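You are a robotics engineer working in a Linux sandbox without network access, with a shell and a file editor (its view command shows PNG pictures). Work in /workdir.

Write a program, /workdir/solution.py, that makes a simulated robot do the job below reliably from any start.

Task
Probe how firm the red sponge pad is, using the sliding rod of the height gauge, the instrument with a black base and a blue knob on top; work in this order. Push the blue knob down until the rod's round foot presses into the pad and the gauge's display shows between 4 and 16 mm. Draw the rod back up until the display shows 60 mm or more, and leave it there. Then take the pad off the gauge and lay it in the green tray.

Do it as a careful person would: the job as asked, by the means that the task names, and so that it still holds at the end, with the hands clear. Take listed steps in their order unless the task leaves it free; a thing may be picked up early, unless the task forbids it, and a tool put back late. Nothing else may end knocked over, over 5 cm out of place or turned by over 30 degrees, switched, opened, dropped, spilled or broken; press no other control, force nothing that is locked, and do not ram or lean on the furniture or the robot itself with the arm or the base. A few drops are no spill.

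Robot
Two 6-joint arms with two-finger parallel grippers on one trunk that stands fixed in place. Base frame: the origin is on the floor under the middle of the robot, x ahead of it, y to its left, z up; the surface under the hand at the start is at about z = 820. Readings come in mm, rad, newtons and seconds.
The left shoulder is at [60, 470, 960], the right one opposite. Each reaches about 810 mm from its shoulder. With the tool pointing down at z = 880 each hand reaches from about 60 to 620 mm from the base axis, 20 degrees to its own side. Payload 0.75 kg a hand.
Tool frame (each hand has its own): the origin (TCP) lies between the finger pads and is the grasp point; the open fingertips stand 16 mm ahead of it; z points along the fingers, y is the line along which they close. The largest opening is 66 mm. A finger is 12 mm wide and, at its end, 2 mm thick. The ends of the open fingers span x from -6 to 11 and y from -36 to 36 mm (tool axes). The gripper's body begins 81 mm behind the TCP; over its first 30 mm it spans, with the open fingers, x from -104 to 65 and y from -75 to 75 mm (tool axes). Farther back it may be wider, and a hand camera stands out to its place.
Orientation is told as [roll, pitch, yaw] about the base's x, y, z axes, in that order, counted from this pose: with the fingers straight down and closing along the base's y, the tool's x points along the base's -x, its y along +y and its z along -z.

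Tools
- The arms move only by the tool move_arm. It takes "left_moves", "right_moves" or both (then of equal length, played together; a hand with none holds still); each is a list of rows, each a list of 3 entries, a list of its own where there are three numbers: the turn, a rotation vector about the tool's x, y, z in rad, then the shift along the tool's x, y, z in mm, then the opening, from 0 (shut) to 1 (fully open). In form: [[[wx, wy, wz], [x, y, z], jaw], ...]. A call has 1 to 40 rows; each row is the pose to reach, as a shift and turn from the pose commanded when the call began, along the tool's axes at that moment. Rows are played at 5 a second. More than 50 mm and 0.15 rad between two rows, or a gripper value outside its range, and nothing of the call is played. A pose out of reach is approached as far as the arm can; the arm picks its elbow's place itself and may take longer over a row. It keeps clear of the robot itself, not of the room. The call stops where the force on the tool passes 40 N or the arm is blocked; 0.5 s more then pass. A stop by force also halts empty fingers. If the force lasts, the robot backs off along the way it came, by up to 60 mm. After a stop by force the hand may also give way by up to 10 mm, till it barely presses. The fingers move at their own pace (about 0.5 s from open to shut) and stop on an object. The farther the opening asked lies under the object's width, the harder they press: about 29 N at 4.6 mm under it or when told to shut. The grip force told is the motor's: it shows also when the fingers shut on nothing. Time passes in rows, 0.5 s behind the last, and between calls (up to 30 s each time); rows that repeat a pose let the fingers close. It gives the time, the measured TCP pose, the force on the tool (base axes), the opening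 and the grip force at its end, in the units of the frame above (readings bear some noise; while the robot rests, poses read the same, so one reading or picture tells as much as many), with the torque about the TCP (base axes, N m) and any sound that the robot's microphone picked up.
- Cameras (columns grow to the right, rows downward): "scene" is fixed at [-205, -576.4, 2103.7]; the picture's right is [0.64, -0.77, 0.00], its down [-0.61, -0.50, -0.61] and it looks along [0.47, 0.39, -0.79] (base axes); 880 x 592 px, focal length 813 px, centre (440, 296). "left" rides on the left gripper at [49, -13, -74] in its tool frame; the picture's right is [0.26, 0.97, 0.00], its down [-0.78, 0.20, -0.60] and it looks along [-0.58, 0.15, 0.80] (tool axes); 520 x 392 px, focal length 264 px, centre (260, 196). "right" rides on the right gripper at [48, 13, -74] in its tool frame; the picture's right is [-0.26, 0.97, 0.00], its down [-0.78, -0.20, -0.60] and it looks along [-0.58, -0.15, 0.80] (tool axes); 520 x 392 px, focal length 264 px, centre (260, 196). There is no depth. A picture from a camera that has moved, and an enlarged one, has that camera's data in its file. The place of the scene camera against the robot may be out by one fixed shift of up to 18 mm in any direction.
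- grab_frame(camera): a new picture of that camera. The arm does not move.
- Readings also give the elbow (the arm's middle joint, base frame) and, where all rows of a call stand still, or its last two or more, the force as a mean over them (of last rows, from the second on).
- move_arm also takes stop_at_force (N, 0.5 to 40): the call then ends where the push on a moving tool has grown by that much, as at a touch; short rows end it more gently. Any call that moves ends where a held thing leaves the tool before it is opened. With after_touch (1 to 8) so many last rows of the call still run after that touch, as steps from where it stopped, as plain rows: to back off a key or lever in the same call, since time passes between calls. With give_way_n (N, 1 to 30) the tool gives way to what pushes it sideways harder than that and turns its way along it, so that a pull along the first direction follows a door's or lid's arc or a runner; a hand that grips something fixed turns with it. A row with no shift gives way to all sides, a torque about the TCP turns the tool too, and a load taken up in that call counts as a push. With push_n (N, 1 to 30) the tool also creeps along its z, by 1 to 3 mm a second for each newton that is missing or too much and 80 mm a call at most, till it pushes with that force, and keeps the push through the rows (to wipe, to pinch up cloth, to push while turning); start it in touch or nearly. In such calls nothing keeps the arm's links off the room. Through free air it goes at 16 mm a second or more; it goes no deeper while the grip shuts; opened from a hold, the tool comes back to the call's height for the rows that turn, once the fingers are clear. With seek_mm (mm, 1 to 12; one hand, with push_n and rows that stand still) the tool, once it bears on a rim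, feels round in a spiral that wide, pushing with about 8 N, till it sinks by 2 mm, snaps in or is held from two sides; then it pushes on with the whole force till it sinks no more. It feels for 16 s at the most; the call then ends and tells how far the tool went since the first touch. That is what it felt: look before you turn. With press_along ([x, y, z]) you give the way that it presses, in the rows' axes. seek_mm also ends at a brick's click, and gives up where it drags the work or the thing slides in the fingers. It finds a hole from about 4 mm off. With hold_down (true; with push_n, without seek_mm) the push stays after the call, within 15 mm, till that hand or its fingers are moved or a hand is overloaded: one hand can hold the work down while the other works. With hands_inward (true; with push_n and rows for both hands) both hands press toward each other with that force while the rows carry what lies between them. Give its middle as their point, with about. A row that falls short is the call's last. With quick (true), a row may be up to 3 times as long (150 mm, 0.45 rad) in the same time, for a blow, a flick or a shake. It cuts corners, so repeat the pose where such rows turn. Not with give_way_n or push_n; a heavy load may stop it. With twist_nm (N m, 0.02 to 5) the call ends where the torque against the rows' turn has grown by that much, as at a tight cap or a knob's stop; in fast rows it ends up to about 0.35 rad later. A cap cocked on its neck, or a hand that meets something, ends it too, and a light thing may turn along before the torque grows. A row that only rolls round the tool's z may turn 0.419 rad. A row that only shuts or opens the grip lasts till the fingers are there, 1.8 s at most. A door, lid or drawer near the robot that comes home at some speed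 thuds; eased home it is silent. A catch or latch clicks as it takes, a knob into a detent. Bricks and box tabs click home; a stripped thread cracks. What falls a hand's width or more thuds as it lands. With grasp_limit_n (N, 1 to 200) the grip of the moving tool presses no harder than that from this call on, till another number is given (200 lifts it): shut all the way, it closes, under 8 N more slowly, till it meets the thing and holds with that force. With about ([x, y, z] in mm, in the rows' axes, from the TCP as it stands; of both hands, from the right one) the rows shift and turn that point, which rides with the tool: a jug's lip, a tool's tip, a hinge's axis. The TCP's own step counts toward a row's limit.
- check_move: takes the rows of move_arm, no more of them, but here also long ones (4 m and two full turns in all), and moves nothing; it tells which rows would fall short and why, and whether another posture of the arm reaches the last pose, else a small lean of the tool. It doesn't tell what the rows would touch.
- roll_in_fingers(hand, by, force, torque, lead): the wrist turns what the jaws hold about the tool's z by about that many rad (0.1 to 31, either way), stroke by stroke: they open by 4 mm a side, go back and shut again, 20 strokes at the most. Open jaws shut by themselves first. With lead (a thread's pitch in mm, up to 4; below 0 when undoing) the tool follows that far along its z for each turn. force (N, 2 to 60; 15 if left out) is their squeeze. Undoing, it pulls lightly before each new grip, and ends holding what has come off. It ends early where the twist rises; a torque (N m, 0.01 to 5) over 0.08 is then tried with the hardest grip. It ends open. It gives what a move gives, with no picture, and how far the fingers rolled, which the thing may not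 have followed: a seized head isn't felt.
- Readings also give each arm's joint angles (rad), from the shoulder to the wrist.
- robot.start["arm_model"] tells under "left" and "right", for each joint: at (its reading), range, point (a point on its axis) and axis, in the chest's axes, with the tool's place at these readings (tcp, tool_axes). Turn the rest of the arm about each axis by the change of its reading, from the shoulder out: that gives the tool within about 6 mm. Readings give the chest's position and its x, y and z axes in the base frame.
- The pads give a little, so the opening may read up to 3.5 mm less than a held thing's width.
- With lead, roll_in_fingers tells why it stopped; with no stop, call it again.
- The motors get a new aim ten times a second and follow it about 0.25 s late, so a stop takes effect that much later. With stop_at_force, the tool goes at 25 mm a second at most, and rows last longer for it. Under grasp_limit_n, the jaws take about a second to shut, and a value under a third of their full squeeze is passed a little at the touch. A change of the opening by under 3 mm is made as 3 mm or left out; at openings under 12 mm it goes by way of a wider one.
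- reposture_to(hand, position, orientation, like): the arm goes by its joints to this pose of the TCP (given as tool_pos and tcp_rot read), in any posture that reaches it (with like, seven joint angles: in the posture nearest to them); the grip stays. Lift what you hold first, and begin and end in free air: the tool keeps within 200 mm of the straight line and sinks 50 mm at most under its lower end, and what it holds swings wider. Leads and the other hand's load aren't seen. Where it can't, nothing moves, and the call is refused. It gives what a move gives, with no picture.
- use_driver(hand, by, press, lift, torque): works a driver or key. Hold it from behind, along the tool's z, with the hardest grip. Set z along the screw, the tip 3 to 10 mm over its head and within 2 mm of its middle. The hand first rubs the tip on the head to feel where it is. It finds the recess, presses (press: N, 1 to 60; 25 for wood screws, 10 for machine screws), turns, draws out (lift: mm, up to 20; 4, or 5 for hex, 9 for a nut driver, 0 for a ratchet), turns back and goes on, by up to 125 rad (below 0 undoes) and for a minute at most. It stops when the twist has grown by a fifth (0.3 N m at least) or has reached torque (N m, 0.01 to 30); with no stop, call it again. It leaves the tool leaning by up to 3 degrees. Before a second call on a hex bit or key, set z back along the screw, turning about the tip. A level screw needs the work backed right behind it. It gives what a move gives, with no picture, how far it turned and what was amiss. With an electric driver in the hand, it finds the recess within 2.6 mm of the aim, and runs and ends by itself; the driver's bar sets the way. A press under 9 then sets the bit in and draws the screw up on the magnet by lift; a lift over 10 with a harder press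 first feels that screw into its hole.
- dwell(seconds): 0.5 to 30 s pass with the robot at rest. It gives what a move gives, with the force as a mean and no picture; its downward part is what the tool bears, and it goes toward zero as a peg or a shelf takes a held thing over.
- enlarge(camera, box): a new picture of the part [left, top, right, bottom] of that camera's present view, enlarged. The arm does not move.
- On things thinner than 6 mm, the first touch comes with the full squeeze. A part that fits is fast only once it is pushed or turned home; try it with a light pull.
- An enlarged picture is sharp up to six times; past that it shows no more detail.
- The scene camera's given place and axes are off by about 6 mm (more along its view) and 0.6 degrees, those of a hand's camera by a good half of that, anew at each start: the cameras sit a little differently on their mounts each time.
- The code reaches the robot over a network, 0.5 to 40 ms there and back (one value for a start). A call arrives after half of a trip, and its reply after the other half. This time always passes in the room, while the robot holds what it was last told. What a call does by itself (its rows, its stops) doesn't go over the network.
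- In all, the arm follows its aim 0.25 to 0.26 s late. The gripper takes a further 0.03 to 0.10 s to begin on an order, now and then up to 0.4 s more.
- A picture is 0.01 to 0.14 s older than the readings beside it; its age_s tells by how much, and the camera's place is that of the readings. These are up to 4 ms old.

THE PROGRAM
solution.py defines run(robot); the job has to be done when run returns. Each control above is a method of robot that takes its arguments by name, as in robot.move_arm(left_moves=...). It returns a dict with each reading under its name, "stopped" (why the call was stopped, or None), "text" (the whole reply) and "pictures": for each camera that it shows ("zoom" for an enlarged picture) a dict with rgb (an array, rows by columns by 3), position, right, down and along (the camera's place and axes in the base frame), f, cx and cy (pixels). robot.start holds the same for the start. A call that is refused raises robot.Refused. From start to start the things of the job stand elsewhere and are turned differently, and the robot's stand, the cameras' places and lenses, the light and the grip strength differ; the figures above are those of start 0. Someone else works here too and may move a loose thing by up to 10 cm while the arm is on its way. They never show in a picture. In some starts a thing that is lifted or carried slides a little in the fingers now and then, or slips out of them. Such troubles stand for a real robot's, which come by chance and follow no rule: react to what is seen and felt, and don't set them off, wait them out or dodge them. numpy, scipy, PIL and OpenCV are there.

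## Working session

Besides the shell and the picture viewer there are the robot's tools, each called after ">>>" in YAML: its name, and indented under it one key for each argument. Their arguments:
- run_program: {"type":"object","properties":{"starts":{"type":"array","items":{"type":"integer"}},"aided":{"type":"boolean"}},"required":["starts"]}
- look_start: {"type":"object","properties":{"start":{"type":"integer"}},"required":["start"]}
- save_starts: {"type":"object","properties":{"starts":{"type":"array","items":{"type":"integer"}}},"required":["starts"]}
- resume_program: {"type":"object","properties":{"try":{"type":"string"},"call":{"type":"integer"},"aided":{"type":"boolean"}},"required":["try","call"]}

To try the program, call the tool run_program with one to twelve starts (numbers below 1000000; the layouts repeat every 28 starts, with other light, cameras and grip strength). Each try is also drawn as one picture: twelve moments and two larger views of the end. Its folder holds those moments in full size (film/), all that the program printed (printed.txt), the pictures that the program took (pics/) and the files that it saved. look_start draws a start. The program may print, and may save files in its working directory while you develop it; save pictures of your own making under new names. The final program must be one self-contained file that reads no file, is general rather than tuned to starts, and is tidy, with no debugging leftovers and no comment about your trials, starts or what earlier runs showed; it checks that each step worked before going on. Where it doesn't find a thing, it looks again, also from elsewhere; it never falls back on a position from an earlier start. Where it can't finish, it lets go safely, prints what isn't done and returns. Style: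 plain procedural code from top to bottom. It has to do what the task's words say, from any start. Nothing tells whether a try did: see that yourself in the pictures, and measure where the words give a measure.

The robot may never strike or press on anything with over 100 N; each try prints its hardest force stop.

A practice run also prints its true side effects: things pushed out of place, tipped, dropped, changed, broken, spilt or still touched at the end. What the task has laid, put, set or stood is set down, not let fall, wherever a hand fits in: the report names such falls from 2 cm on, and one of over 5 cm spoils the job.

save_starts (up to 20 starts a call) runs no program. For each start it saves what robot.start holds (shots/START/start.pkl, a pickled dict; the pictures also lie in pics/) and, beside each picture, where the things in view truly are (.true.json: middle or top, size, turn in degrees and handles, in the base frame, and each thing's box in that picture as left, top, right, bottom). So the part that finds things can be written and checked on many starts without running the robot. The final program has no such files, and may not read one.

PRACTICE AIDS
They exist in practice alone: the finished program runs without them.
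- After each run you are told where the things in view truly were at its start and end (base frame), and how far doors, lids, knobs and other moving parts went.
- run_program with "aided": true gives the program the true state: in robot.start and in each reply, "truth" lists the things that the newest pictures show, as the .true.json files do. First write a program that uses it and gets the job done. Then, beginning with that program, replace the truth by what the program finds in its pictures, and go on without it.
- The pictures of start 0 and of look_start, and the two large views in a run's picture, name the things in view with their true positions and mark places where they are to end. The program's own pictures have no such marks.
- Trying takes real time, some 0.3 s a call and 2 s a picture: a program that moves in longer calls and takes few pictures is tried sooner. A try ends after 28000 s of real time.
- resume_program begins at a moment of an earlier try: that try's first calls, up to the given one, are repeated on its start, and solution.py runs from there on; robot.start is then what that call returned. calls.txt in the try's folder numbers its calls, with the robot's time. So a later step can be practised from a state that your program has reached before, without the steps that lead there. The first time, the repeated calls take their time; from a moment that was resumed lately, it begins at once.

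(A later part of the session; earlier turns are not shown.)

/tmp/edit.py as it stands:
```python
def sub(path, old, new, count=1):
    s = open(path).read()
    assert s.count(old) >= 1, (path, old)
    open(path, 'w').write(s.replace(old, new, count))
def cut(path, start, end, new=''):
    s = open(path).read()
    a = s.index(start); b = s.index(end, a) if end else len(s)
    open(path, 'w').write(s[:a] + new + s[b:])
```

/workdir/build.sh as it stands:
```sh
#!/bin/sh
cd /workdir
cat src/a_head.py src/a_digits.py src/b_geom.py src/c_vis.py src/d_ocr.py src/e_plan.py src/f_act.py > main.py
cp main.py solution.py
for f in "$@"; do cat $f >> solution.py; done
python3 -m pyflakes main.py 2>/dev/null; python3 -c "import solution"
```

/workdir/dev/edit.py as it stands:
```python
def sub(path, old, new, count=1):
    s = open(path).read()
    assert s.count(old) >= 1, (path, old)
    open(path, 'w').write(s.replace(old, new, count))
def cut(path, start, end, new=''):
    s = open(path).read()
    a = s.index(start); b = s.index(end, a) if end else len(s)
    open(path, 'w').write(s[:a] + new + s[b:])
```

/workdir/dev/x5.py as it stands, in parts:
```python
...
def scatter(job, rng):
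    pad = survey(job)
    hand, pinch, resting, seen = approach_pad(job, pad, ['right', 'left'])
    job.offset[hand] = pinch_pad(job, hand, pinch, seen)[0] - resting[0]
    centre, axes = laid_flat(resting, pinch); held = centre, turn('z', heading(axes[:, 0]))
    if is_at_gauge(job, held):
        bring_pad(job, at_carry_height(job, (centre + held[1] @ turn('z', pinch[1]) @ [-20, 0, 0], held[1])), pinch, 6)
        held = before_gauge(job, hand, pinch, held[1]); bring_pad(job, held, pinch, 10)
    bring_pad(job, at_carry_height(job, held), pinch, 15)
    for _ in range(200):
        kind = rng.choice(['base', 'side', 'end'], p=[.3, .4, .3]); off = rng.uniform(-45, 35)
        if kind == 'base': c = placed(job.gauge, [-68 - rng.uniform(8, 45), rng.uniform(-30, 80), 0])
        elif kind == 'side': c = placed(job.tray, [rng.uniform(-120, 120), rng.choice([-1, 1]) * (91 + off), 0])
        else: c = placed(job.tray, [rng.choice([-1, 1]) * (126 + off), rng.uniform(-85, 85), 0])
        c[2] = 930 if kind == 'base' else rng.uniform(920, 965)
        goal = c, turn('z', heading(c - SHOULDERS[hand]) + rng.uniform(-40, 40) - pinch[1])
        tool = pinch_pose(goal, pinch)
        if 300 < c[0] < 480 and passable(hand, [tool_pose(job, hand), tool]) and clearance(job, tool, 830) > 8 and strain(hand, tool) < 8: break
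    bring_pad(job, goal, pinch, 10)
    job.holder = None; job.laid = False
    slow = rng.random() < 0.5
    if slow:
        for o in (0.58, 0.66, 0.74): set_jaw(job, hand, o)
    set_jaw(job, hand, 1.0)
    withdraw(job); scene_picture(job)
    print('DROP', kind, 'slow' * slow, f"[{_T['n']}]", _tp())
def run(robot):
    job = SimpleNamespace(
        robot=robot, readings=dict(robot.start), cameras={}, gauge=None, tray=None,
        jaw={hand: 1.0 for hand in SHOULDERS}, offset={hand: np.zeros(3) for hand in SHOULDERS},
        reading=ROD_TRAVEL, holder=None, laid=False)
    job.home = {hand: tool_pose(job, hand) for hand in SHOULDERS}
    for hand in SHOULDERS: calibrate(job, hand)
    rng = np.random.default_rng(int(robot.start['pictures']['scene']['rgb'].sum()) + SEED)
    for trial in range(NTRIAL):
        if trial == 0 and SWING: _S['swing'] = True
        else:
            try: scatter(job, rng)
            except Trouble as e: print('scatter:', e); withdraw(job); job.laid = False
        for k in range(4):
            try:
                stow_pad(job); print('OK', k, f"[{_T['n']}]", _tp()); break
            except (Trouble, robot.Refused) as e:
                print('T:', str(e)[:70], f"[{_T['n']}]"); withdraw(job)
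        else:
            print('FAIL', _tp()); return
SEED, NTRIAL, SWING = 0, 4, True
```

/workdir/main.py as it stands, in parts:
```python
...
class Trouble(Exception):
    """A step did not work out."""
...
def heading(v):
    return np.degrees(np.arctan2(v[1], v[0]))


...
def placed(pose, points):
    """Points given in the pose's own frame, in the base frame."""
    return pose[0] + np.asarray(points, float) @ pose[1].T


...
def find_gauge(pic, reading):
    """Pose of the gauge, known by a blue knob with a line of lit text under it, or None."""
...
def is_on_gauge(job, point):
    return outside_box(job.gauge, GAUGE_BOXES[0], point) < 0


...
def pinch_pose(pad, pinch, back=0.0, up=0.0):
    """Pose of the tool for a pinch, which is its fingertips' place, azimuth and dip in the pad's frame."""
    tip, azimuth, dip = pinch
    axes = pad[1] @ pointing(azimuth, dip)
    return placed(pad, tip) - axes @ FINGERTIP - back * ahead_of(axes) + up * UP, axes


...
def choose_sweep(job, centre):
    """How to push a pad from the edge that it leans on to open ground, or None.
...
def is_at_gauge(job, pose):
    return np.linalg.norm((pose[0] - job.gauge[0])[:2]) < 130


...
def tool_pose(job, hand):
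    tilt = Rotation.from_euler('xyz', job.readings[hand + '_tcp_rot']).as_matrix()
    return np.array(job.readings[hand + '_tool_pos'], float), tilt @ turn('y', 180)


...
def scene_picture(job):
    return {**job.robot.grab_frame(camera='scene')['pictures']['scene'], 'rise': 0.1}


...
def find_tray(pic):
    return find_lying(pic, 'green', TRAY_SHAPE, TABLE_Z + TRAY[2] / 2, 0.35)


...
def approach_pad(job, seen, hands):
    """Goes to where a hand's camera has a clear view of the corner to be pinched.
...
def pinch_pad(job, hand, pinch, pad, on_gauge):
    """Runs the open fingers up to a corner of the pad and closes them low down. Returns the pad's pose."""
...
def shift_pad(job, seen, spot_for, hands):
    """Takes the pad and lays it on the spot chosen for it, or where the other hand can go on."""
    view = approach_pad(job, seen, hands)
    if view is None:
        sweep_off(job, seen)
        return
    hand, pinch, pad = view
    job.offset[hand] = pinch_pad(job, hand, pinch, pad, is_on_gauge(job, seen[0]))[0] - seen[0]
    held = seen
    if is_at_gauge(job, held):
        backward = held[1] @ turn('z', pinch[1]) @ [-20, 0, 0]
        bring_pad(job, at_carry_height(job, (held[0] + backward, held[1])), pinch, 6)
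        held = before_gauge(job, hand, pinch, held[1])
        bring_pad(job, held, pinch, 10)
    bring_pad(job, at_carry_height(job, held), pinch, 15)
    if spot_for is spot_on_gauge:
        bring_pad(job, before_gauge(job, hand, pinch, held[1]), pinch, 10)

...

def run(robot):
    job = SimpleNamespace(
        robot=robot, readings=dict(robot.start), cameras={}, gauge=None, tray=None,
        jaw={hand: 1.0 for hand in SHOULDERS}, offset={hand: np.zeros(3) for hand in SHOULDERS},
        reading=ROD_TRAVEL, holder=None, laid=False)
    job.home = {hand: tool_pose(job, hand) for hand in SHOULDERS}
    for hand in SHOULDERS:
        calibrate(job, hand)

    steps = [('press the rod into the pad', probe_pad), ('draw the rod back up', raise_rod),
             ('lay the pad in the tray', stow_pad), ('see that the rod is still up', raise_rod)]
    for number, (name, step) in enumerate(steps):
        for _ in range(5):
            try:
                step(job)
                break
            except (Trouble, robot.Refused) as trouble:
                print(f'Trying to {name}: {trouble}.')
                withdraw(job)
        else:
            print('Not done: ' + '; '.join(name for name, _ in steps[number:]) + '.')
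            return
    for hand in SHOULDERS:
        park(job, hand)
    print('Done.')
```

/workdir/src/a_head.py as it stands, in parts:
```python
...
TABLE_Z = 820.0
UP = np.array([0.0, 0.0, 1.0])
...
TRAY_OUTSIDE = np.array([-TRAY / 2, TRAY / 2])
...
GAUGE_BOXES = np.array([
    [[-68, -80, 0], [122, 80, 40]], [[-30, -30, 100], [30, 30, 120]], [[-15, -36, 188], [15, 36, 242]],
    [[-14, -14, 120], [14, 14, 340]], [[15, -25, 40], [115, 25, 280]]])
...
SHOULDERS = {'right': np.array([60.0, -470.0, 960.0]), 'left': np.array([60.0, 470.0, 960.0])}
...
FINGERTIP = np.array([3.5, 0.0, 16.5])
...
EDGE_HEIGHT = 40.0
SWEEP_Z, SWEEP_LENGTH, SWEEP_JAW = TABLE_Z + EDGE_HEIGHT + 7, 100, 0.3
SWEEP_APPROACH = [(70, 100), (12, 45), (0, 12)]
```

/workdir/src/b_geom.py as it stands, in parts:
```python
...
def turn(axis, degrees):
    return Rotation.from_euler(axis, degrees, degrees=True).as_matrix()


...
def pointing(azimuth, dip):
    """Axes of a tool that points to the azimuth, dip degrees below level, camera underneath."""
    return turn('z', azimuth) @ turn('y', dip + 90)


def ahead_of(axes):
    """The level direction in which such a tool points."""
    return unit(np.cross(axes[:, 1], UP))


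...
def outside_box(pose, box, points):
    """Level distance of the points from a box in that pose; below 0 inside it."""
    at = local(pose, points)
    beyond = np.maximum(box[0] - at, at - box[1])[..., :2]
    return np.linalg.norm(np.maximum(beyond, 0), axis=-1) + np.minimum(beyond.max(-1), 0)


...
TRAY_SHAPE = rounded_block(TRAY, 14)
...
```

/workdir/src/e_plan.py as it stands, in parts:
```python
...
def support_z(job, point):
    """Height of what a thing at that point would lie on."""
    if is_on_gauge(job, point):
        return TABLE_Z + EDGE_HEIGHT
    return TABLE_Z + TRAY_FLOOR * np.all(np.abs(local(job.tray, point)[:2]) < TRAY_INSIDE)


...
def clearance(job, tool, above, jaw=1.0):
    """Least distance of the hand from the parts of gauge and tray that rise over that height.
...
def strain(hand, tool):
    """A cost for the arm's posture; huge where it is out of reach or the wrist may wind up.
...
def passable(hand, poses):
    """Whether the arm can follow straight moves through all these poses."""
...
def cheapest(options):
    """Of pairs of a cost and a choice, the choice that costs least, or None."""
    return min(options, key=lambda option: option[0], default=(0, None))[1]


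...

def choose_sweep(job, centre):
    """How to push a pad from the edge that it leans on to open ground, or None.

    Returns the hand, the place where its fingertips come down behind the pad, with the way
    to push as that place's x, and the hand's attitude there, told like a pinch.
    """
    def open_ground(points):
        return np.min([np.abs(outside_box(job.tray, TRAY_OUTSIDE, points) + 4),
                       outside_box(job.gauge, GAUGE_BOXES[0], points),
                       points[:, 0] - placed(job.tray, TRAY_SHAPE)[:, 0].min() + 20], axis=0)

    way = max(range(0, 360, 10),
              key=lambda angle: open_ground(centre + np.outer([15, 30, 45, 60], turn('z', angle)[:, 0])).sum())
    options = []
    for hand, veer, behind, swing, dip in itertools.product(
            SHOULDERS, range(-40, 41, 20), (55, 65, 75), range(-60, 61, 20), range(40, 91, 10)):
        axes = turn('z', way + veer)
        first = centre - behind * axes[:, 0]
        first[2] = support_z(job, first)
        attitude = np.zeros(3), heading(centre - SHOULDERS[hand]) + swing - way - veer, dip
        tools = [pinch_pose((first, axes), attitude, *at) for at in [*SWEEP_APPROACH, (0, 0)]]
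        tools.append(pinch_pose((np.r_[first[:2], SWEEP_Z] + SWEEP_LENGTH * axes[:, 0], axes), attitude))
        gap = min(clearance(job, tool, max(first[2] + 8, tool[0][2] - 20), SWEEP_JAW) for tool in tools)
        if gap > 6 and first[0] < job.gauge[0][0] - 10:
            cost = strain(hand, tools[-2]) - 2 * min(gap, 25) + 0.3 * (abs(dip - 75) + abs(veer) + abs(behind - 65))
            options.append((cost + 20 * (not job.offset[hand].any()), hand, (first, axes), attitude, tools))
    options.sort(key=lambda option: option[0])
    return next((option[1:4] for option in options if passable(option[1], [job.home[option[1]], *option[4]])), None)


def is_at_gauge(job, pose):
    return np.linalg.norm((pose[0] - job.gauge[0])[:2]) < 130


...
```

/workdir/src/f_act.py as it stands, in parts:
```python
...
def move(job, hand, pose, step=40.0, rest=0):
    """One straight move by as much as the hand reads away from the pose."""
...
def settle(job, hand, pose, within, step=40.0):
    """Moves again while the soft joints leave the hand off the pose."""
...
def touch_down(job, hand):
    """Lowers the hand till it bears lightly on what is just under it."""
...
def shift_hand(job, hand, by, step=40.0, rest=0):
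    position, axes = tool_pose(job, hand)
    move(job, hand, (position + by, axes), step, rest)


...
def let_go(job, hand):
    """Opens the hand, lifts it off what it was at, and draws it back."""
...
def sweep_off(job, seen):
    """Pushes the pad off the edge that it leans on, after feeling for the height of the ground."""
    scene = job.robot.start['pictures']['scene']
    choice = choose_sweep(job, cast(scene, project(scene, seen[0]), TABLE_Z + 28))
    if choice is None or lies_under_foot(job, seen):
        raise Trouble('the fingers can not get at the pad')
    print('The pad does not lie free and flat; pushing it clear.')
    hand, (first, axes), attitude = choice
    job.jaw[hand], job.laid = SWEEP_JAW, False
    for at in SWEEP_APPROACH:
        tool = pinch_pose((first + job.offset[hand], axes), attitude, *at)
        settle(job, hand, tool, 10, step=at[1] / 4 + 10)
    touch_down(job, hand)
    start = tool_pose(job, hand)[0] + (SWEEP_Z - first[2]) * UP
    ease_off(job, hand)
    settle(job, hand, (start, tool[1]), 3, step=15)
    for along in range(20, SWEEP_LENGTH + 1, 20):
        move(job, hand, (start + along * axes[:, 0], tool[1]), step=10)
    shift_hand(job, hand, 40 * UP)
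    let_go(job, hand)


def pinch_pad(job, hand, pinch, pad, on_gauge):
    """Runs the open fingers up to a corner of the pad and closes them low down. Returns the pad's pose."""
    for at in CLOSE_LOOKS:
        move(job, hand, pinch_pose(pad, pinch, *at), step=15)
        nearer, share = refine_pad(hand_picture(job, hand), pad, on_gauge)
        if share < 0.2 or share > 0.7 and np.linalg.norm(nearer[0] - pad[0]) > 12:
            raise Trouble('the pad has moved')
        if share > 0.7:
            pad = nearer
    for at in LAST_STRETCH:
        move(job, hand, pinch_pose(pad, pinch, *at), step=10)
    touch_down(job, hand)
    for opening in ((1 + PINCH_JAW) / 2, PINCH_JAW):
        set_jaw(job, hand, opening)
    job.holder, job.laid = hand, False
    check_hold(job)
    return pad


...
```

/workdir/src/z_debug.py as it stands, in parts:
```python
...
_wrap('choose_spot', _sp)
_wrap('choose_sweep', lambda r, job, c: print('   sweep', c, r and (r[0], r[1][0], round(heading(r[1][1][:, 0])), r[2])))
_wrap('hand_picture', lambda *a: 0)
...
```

```bash
cd /workdir && cp dev/x5.py dev/x6.py && python3 - <<'EOF'
import sys; sys.path.insert(0,'dev')
from edit import *
cut('dev/x6.py', "    hand, pinch, resting, seen = approach_pad", "    if is_at_gauge(job, held):", '''    view = approach_pad(job, pad, ['right', 'left'])
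    if view is None: raise Trouble('NOT FLAT ' + _tp())
    hand, pinch, seen = view
    job.offset[hand] = pinch_pad(job, hand, pinch, seen, is_on_gauge(job, pad[0]))[0] - pad[0]
    held = pad; centre = pad[0]
''')
sub('dev/x6.py', "off = rng.uniform(-45, 35)", "off = rng.uniform(-30, 30)")
sub('dev/x6.py', "-68 - rng.uniform(8, 45)", "-68 - rng.uniform(0, 25)")
sub('dev/x6.py', "if 300 < c[0] < 480", "if job.gauge[0][0] - 215 < c[0] < 500")
sub('dev/x6.py', "slow = rng.random() < 0.5", "slow = rng.random() < 0.25")
sub('dev/x6.py', "rng.uniform(920, 965)", "rng.uniform(895, 950)")
sub('dev/x6.py', "c[2] = 930 if", "c[2] = 915 if")
sub('dev/x6.py', "SEED, NTRIAL, SWING = 0, 4, True", "SEED, NTRIAL, SWING = 1, 3, False")
sub('dev/x6.py', "print('OK', k, f\"[{_T['n']}]\", _tp())", "print('OK', k, f\"[{_T['n']}]\", _tp(), 'tray', job.tray[0].round(), round(heading(job.tray[1][:, 0])))")
sub('dev/x6.py', "print('DROP', kind, 'slow' * slow, f\"[{_T['n']}]\", _tp())", "print('DROP', kind, 'slow' * slow, f\"[{_T['n']}]\", _tp(), 'tray', job.tray[0].round(), round(heading(job.tray[1][:, 0])))")
s=open('dev/x6.py').read()
s=s.replace("def run(robot):", '''_sweep = sweep_off
def sweep_off(job, seen):
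    _sweep(job, seen); scene_picture(job); print('  swept'.strip(), f"[{_T['n']}]", _tp())
def run(robot):''')
open('dev/x6.py','w').write(s)
EOF
cat > dev/t13.py <<'EOF'
import sys,pickle,numpy as np,time
sys.path.insert(0,'/workdir')
import main as M
from types import SimpleNamespace as NS
np.set_printoptions(suppress=True,precision=0)
rng=np.random.default_rng(0)
for s in range(0,28,2):
    st=pickle.load(open(f'shots/{s}/start.pkl','rb')); pic={**st['pictures']['scene'],'rise':.1}
    job=NS(readings=dict(st),offset={'right':np.ones(3),'left':np.zeros(3)}); job.home={h:M.tool_pose(job,h) for h in M.SHOULDERS}
    job.gauge=M.find_gauge(pic,68.7); job.tray=M.find_tray(pic)
    for kind in ('base','side','end'):
        off=rng.choice([-1,1])*rng.uniform(10,25)
        if kind == 'base': c = M.placed(job.gauge, [-68 - rng.uniform(10, 30), rng.uniform(-30, 80), 0])
        elif kind == 'side': c = M.placed(job.tray, [rng.uniform(-120, 120), rng.choice([-1, 1]) * (91 + off), 0])
        else: c = M.placed(job.tray, [rng.choice([-1, 1]) * (126 + off), rng.uniform(-85, 85), 0])
        c[2]=848; t=time.time(); r=M.choose_sweep(job,c)
        print(s,kind,round(off),c,'gx',round(job.gauge[0][0]), r and (r[0],r[1][0],'way',round(M.heading(r[1][1][:,0])),'az',round(M.heading(M.pinch_pose(r[1],r[2])[1][:,1])-90),'dip',r[2][2]),f'{time.time()-t:.1f}s')
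EOF
./build.sh && python3 dev/t13.py
```

```text
0 base 14 [ 446. -291.  848.] gx 525 ('right', array([ 507., -313.,  860.]), 'way', 160, 'az', 45, 'dip', 40) 0.6s
0 side 22 [270. 106. 848.] gx 525 ('right', array([238.,  50., 820.]), 'way', 60, 'az', 70, 'dip', 60) 0.8s
0 end 21 [312. 151. 848.] gx 525 ('right', array([247., 114., 820.]), 'way', 30, 'az', 48, 'dip', 50) 0.8s
2 base 22 [ 460. -136.  848.] gx 537 ('right', array([ 515., -136.,  860.]), 'way', 180, 'az', 0, 'dip', 40) 0.7s
2 side 21 [447. 134. 848.] gx 537 ('left', array([382., 134., 823.]), 'way', 0, 'az', -41, 'dip', 70) 0.8s
2 end -18 [363. 317. 848.] gx 537 ('left', array([374., 381., 820.]), 'way', -100, 'az', -27, 'dip', 70) 0.8s
4 base -10 [ 468. -171.  848.] gx 549 ('right', array([ 510., -136.,  860.]), 'way', -140, 'az', 16, 'dip', 60) 0.6s
4 side -20 [353. 148. 848.] gx 549 ('right', array([288., 148., 820.]), 'way', 0, 'az', 65, 'dip', 50) 0.8s
4 end -25 [397. 218. 848.] gx 549 ('left', array([371., 289., 820.]), 'way', -70, 'az', -57, 'dip', 80) 0.8s
6 base 20 [ 440. -239.  848.] gx 532 ('right', array([ 490., -197.,  860.]), 'way', -140, 'az', 11, 'dip', 40) 0.6s
6 side 21 [433. 141. 848.] gx 532 ('left', array([371., 118., 823.]), 'way', 20, 'az', -41, 'dip', 70) 0.8s
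6 end -17 [291. -17. 848.] gx 532 ('right', array([268., -78., 820.]), 'way', 70, 'az', 63, 'dip', 70) 0.8s
8 base -15 [ 513. -207.  848.] gx 602 ('right', array([ 563., -248.,  860.]), 'way', 140, 'az', 50, 'dip', 40) 0.6s
8 side 19 [373. -61. 848.] gx 602 ('right', array([421.,  -4., 823.]), 'way', -130, 'az', 53, 'dip', 80) 0.8s
8 end -23 [479. -36. 848.] gx 602 ('right', array([544., -74., 820.]), 'way', 150, 'az', 46, 'dip', 70) 0.8s
10 base -11 [ 433. -160.  848.] gx 527 ('right', array([ 485., -141.,  860.]), 'way', -160, 'az', 20, 'dip', 50) 0.7s
10 side -23 [455.  77. 848.] gx 527 ('right', array([477.,  16., 820.]), 'way', 110, 'az', 74, 'dip', 50) 0.8s
10 end 12 [388.  65. 848.] gx 527 ('left', array([411., 126., 823.]), 'way', -110, 'az', -51, 'dip', 80) 0.8s
12 base 13 [ 502. -198.  848.] gx 580 ('right', array([ 544., -163.,  860.]), 'way', -140, 'az', -8, 'dip', 40) 0.6s
12 side 13 [262.  61. 848.] gx 580 ('right', array([198.,  50., 820.]), 'way', 10, 'az', 69, 'dip', 80) 0.8s
12 end 14 [441. 283. 848.] gx 580 ('left', array([428., 209., 823.]), 'way', 80, 'az', -26, 'dip', 80) 0.8s
14 base 24 [ 445. -230.  848.] gx 530 ('right', array([ 494., -272.,  860.]), 'way', 140, 'az', 52, 'dip', 40) 0.6s
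14 side 24 [212. -11. 848.] gx 530 ('right', array([170.,  39., 820.]), 'way', -50, 'az', 72, 'dip', 80) 0.8s
14 end -17 [309. 137. 848.] gx 530 ('left', array([298., 201., 820.]), 'way', -80, 'az', -53, 'dip', 80) 0.8s
16 base 25 [ 434. -179.  848.] gx 530 ('right', array([ 489., -179.,  860.]), 'way', 180, 'az', -2, 'dip', 40) 0.6s
16 side 21 [461. 228. 848.] gx 530 ('left', array([400., 206., 823.]), 'way', 20, 'az', -31, 'dip', 70) 0.8s
16 end 22 [362.  41. 848.] gx 530 ('left', array([362., 106., 823.]), 'way', -90, 'az', -55, 'dip', 80) 0.8s
18 base -21 [ 472. -238.  848.] gx 568 ('right', array([ 533., -261.,  860.]), 'way', 160, 'az', 49, 'dip', 40) 0.6s
18 side -24 [399. 169. 848.] gx 568 ('left', array([366., 226., 820.]), 'way', -60, 'az', -42, 'dip', 80) 0.8s
18 end 23 [368. -91. 848.] gx 568 ('right', array([320., -33., 820.]), 'way', -50, 'az', 31, 'dip', 80) 0.8s
20 base 12 [ 425. -148.  848.] gx 522 ('right', array([463., -83., 820.]), 'way', -120, 'az', 41, 'dip', 80) 0.7s
20 side 22 [410.  33. 848.] gx 522 ('right', array([346.,  44., 823.]), 'way', -10, 'az', 35, 'dip', 70) 0.8s
20 end -22 [320. -51. 848.] gx 522 ('right', array([ 331., -115.,  820.]), 'way', 100, 'az', 58, 'dip', 80) 0.8s
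22 base 18 [ 451. -134.  848.] gx 536 ('right', array([ 516., -134.,  860.]), 'way', 180, 'az', 1, 'dip', 40) 0.7s
22 side 21 [358.  76. 848.] gx 536 ('left', array([358., 141., 823.]), 'way', -90, 'az', -53, 'dip', 80) 0.8s
22 end 21 [183. 100. 848.] gx 536 ('right', array([150., 156., 820.]), 'way', -60, 'az', 78, 'dip', 60) 0.8s
24 base -18 [ 425. -252.  848.] gx 522 ('right', array([ 486., -274.,  860.]), 'way', 160, 'az', 51, 'dip', 40) 0.6s
24 side 23 [287.  75. 848.] gx 522 ('right', array([254., 131., 820.]), 'way', -60, 'az', 67, 'dip', 60) 0.8s
24 end -16 [340. 306. 848.] gx 522 ('left', array([329., 370., 820.]), 'way', -80, 'az', -30, 'dip', 80) 0.8s
26 base 14 [ 447. -141.  848.] gx 530 ('right', array([ 502., -141.,  860.]), 'way', 180, 'az', 0, 'dip', 40) 0.7s
26 side -12 [310. -85. 848.] gx 530 ('right', array([ 322., -149.,  820.]), 'way', 100, 'az', 57, 'dip', 80) 0.8s
26 end 18 [483.  75. 848.] gx 530 ('right', array([419.,  64., 823.]), 'way', 10, 'az', 52, 'dip', 50) 0.8s
```

```bash
cd /workdir && python3 - <<'EOF'
import sys; sys.path.insert(0,'dev')
from edit import *
cut('src/e_plan.py', "def choose_sweep(job, centre):", "def is_at_gauge", '''def open_ground(job, points):
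    """How far the points are from the tray's rim, the gauge's base and the ends of the table's bare strip."""
    return np.min([np.abs(outside_box(job.tray, TRAY_OUTSIDE, points) + 4),
                   outside_box(job.gauge, GAUGE_BOXES[0], points), job.gauge[0][0] - points[..., 0],
                   points[..., 0] - placed(job.tray, TRAY_SHAPE)[:, 0].min() + 20], axis=0)


def choose_sweep(job, centre):
    """How to push a pad from the edge that it leans on to open ground, or None.

    Returns the hand, its axes, its places down to the ground nearby, and its places for the sweep.
    """
    ways = [turn('z', angle)[:, 0] for angle in range(0, 360, 10)]
    best_way = max(ways, key=lambda way: open_ground(job, centre + np.outer([15, 30, 45, 60], way)).sum())
    ground = max((centre + 100 * way for way in ways), key=lambda point: open_ground(job, point))
    ground[2] = support_z(job, ground)
    options = []
    for hand, veer, swing, dip in itertools.product(SHOULDERS, (-25, 0, 25), range(-60, 61, 20), range(40, 91, 10)):
        axes = pointing(heading(centre - SHOULDERS[hand]) + swing, dip)
        tips = np.r_[centre[:2], SWEEP_Z] + np.outer(range(-60, 41, 20), turn('z', veer) @ best_way)
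        approach = [tips[0] - back * ahead_of(axes) + up * UP for back, up in ((50, 60), (10, 30))]
        down = ground + np.outer([110, 45, 12, 0], UP) - axes @ FINGERTIP
        sweep = np.vstack([approach, tips]) - axes @ FINGERTIP
        gap = min(clearance(job, (down, axes), TABLE_Z, SWEEP_JAW).min(),
                  clearance(job, (sweep, axes), SWEEP_Z, SWEEP_JAW).min())
        if gap > 6 and tips[0][0] < job.gauge[0][0] and passable(hand, [job.home[hand], (down[-1], axes), (sweep[2], axes)]):
            cost = strain(hand, (sweep, axes)).max() - 2 * min(gap, 25) + 0.3 * (abs(dip - 75) + abs(veer))
            options.append((cost + 15 * (not job.offset[hand].any()), (hand, axes, down, sweep)))
    return cheapest(options)


''')
cut('src/f_act.py', "    hand, (first, axes), attitude = choice", "def pinch_pad", '''    hand, axes, down, sweep = choice
    job.jaw[hand], job.laid = SWEEP_JAW, False
    for place in down[:-1] + job.offset[hand]:
        settle(job, hand, (place, axes), 10)
    touch_down(job, hand)
    offset = np.r_[job.offset[hand][:2], tool_pose(job, hand)[0][2] - down[-1][2]]
    move(job, hand, (down[0] + offset, axes))
    for place in sweep[:3] + offset:
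        settle(job, hand, (place, axes), 3, step=20)
    for place in sweep[3:] + offset:
        move(job, hand, (place, axes), step=10)
    shift_hand(job, hand, 40 * UP)
    let_go(job, hand)


''')
cut('src/a_head.py', "SWEEP_Z, SWEEP_LENGTH", None, "SWEEP_Z, SWEEP_JAW = TABLE_Z + EDGE_HEIGHT + 7, 0.3\n\n")
sub('src/z_debug.py', "r and (r[0], r[1][0], round(heading(r[1][1][:, 0])), r[2])", "r and (r[0], r[1][:, 2], r[2][-1] + r[1] @ FINGERTIP, r[3][2] + r[1] @ FINGERTIP, r[3][-1] + r[1] @ FINGERTIP)")
sub('dev/t13.py', "r and (r[0],r[1][0],'way',round(M.heading(r[1][1][:,0])),'az',round(M.heading(M.pinch_pose(r[1],r[2])[1][:,1])-90),'dip',r[2][2])", "r and (r[0],r[2][-1]+r[1]@M.FINGERTIP,r[3][2]+r[1]@M.FINGERTIP,'way',round(M.heading(r[3][-1]-r[3][2])),'az',round(M.heading(r[1][:,1])-90),'dip',round(np.degrees(np.arcsin(-r[1][2,2]))))")
EOF
./build.sh && python3 dev/t13.py | sed 's/array//g'
```

```text
0 base 14 [ 446. -291.  848.] gx 525 ('right', ([ 352., -257.,  820.]), ([ 506., -291.,  867.]), 'way', 180, 'az', 5, 'dip', 40) 0.1s
0 side 22 [270. 106. 848.] gx 525 ('right', ([357.,  56., 823.]), ([260.,  47., 867.]), 'way', 80, 'az', 90, 'dip', 60) 0.2s
0 end 21 [312. 151. 848.] gx 525 ('left', ([362., 238., 820.]), ([292.,  95., 867.]), 'way', 70, 'az', -52, 'dip', 80) 0.2s
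2 base 22 [ 460. -136.  848.] gx 537 ('right', ([ 360., -136.,  820.]), ([ 514., -111.,  867.]), 'way', -155, 'az', 0, 'dip', 50) 0.1s
2 side 21 [447. 134. 848.] gx 537 ('left', ([353., 168., 823.]), ([401.,  95., 867.]), 'way', 40, 'az', -41, 'dip', 80) 0.2s
2 end -18 [363. 317. 848.] gx 537 ('left', ([328., 223., 823.]), ([373., 376., 867.]), 'way', -100, 'az', -27, 'dip', 80) 0.2s
4 base -10 [ 468. -171.  848.] gx 549 ('right', ([ 392., -107.,  820.]), ([ 523., -146.,  867.]), 'way', -155, 'az', 16, 'dip', 50) 0.1s
4 side -20 [353. 148. 848.] gx 549 ('left', ([429.,  83., 823.]), ([293., 148., 867.]), 'way', 0, 'az', -48, 'dip', 80) 0.2s
4 end -25 [397. 218. 848.] gx 549 ('left', ([414., 120., 823.]), ([377., 275., 867.]), 'way', -70, 'az', -37, 'dip', 80) 0.2s
6 base 20 [ 440. -239.  848.] gx 532 ('right', ([ 340., -239.,  820.]), ([ 500., -239.,  867.]), 'way', 180, 'az', 11, 'dip', 40) 0.1s
6 side 21 [433. 141. 848.] gx 532 ('left', ([339., 106., 823.]), ([387., 102., 867.]), 'way', 40, 'az', -41, 'dip', 80) 0.2s
6 end -17 [291. -17. 848.] gx 532 ('right', ([341.,  70., 823.]), ([270., -73., 867.]), 'way', 70, 'az', 63, 'dip', 80) 0.2s
8 base -15 [ 513. -207.  848.] gx 602 ('right', ([ 415., -224.,  820.]), ([ 573., -207.,  867.]), 'way', 180, 'az', 10, 'dip', 40) 0.1s
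8 side 19 [373. -61. 848.] gx 602 ('right', ([ 355., -160.,  820.]), ([411., -15., 867.]), 'way', -130, 'az', 53, 'dip', 70) 0.2s
8 end -23 [479. -36. 848.] gx 602 ('right', ([415.,  41., 823.]), ([518., -82., 867.]), 'way', 130, 'az', 46, 'dip', 70) 0.2s
10 base -11 [ 433. -160.  848.] gx 527 ('right', ([383., -74., 820.]), ([ 487., -135.,  867.]), 'way', -155, 'az', 20, 'dip', 60) 0.1s
10 side -23 [455.  77. 848.] gx 527 ('left', ([405., 164., 823.]), ([475.,  21., 867.]), 'way', 110, 'az', -65, 'dip', 70) 0.2s
10 end 12 [388.  65. 848.] gx 527 ('right', ([388., -35., 820.]), ([409., 121., 867.]), 'way', -110, 'az', 78, 'dip', 50) 0.2s
12 base 13 [ 502. -198.  848.] gx 580 ('right', ([ 402., -198.,  820.]), ([ 556., -173.,  867.]), 'way', -155, 'az', 12, 'dip', 40) 0.1s
12 side 13 [262.  61. 848.] gx 580 ('right', ([356.,  96., 823.]), ([203.,  51., 867.]), 'way', 10, 'az', 69, 'dip', 70) 0.2s
12 end 14 [441. 283. 848.] gx 580 ('left', ([458., 381., 820.]), ([431., 224., 867.]), 'way', 80, 'az', -26, 'dip', 80) 0.2s
14 base 24 [ 445. -230.  848.] gx 530 ('right', ([ 345., -230.,  820.]), ([ 505., -230.,  867.]), 'way', 180, 'az', 12, 'dip', 40) 0.1s
14 side 24 [212. -11. 848.] gx 530 ('right', ([310.,   7., 823.]), ([212.,  49., 867.]), 'way', -90, 'az', 72, 'dip', 80) 0.2s
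14 end -17 [309. 137. 848.] gx 530 ('left', ([327.,  39., 823.]), ([299., 196., 867.]), 'way', -80, 'az', -53, 'dip', 80) 0.2s
16 base 25 [ 434. -179.  848.] gx 530 ('right', ([ 335., -162.,  820.]), ([ 494., -179.,  867.]), 'way', 180, 'az', 18, 'dip', 40) 0.1s
16 side 21 [461. 228. 848.] gx 530 ('left', ([367., 194., 823.]), ([441., 172., 867.]), 'way', 70, 'az', -31, 'dip', 80) 0.2s
16 end 22 [362.  41. 848.] gx 530 ('right', ([362., -59., 820.]), ([341.,  98., 867.]), 'way', -70, 'az', 59, 'dip', 60) 0.2s
18 base -21 [ 472. -238.  848.] gx 568 ('right', ([ 422., -325.,  820.]), ([ 526., -264.,  867.]), 'way', 155, 'az', 9, 'dip', 50) 0.1s
18 side -24 [399. 169. 848.] gx 568 ('left', ([463.,  93., 823.]), ([369., 221., 867.]), 'way', -60, 'az', -42, 'dip', 80) 0.2s
18 end 23 [368. -91. 848.] gx 568 ('right', ([ 418., -177.,  820.]), ([329., -45., 867.]), 'way', -50, 'az', 51, 'dip', 80) 0.2s
20 base 12 [ 425. -148.  848.] gx 522 ('right', ([ 339., -198.,  820.]), ([ 482., -127.,  867.]), 'way', -160, 'az', 21, 'dip', 60) 0.1s
20 side 22 [410.  33. 848.] gx 522 ('right', ([312.,  50., 823.]), ([358.,  63., 867.]), 'way', -30, 'az', 55, 'dip', 70) 0.2s
20 end -22 [320. -51. 848.] gx 522 ('right', ([303.,  47., 823.]), ([ 331., -110.,  867.]), 'way', 100, 'az', 58, 'dip', 80) 0.2s
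22 base 18 [ 451. -134.  848.] gx 536 ('right', ([ 351., -134.,  820.]), ([ 505., -109.,  867.]), 'way', -155, 'az', 21, 'dip', 50) 0.1s
22 side 21 [358.  76. 848.] gx 536 ('right', ([358., -24., 820.]), ([358., 136., 867.]), 'way', -90, 'az', 61, 'dip', 60) 0.2s
22 end 21 [183. 100. 848.] gx 536 ('right', ([247.,  23., 820.]), ([153., 152., 867.]), 'way', -60, 'az', 78, 'dip', 60) 0.2s
24 base -18 [ 425. -252.  848.] gx 522 ('right', ([ 349., -187.,  820.]), ([ 485., -252.,  867.]), 'way', 180, 'az', 11, 'dip', 40) 0.1s
24 side 23 [287.  75. 848.] gx 522 ('right', ([321., -19., 820.]), ([297., 134., 867.]), 'way', -100, 'az', 67, 'dip', 60) 0.3s
24 end -16 [340. 306. 848.] gx 522 ('left', ([374., 212., 823.]), ([330., 365., 867.]), 'way', -80, 'az', -30, 'dip', 80) 0.2s
26 base 14 [ 447. -141.  848.] gx 530 ('right', ([ 360., -191.,  820.]), ([ 503., -120.,  867.]), 'way', -160, 'az', 20, 'dip', 50) 0.1s
26 side -12 [310. -85. 848.] gx 530 ('right', ([360.,   2., 823.]), ([ 321., -144.,  867.]), 'way', 100, 'az', 57, 'dip', 80) 0.2s
26 end 18 [483.  75. 848.] gx 530 ('left', ([396.,  25., 823.]), ([472.,  16., 867.]), 'way', 80, 'az', -23, 'dip', 70) 0.2s
```

```bash
cd /workdir && cat dev/x6.py src/z_debug.py > /tmp/x.py && ./build.sh /tmp/x.py
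```

```text
(no output)
```

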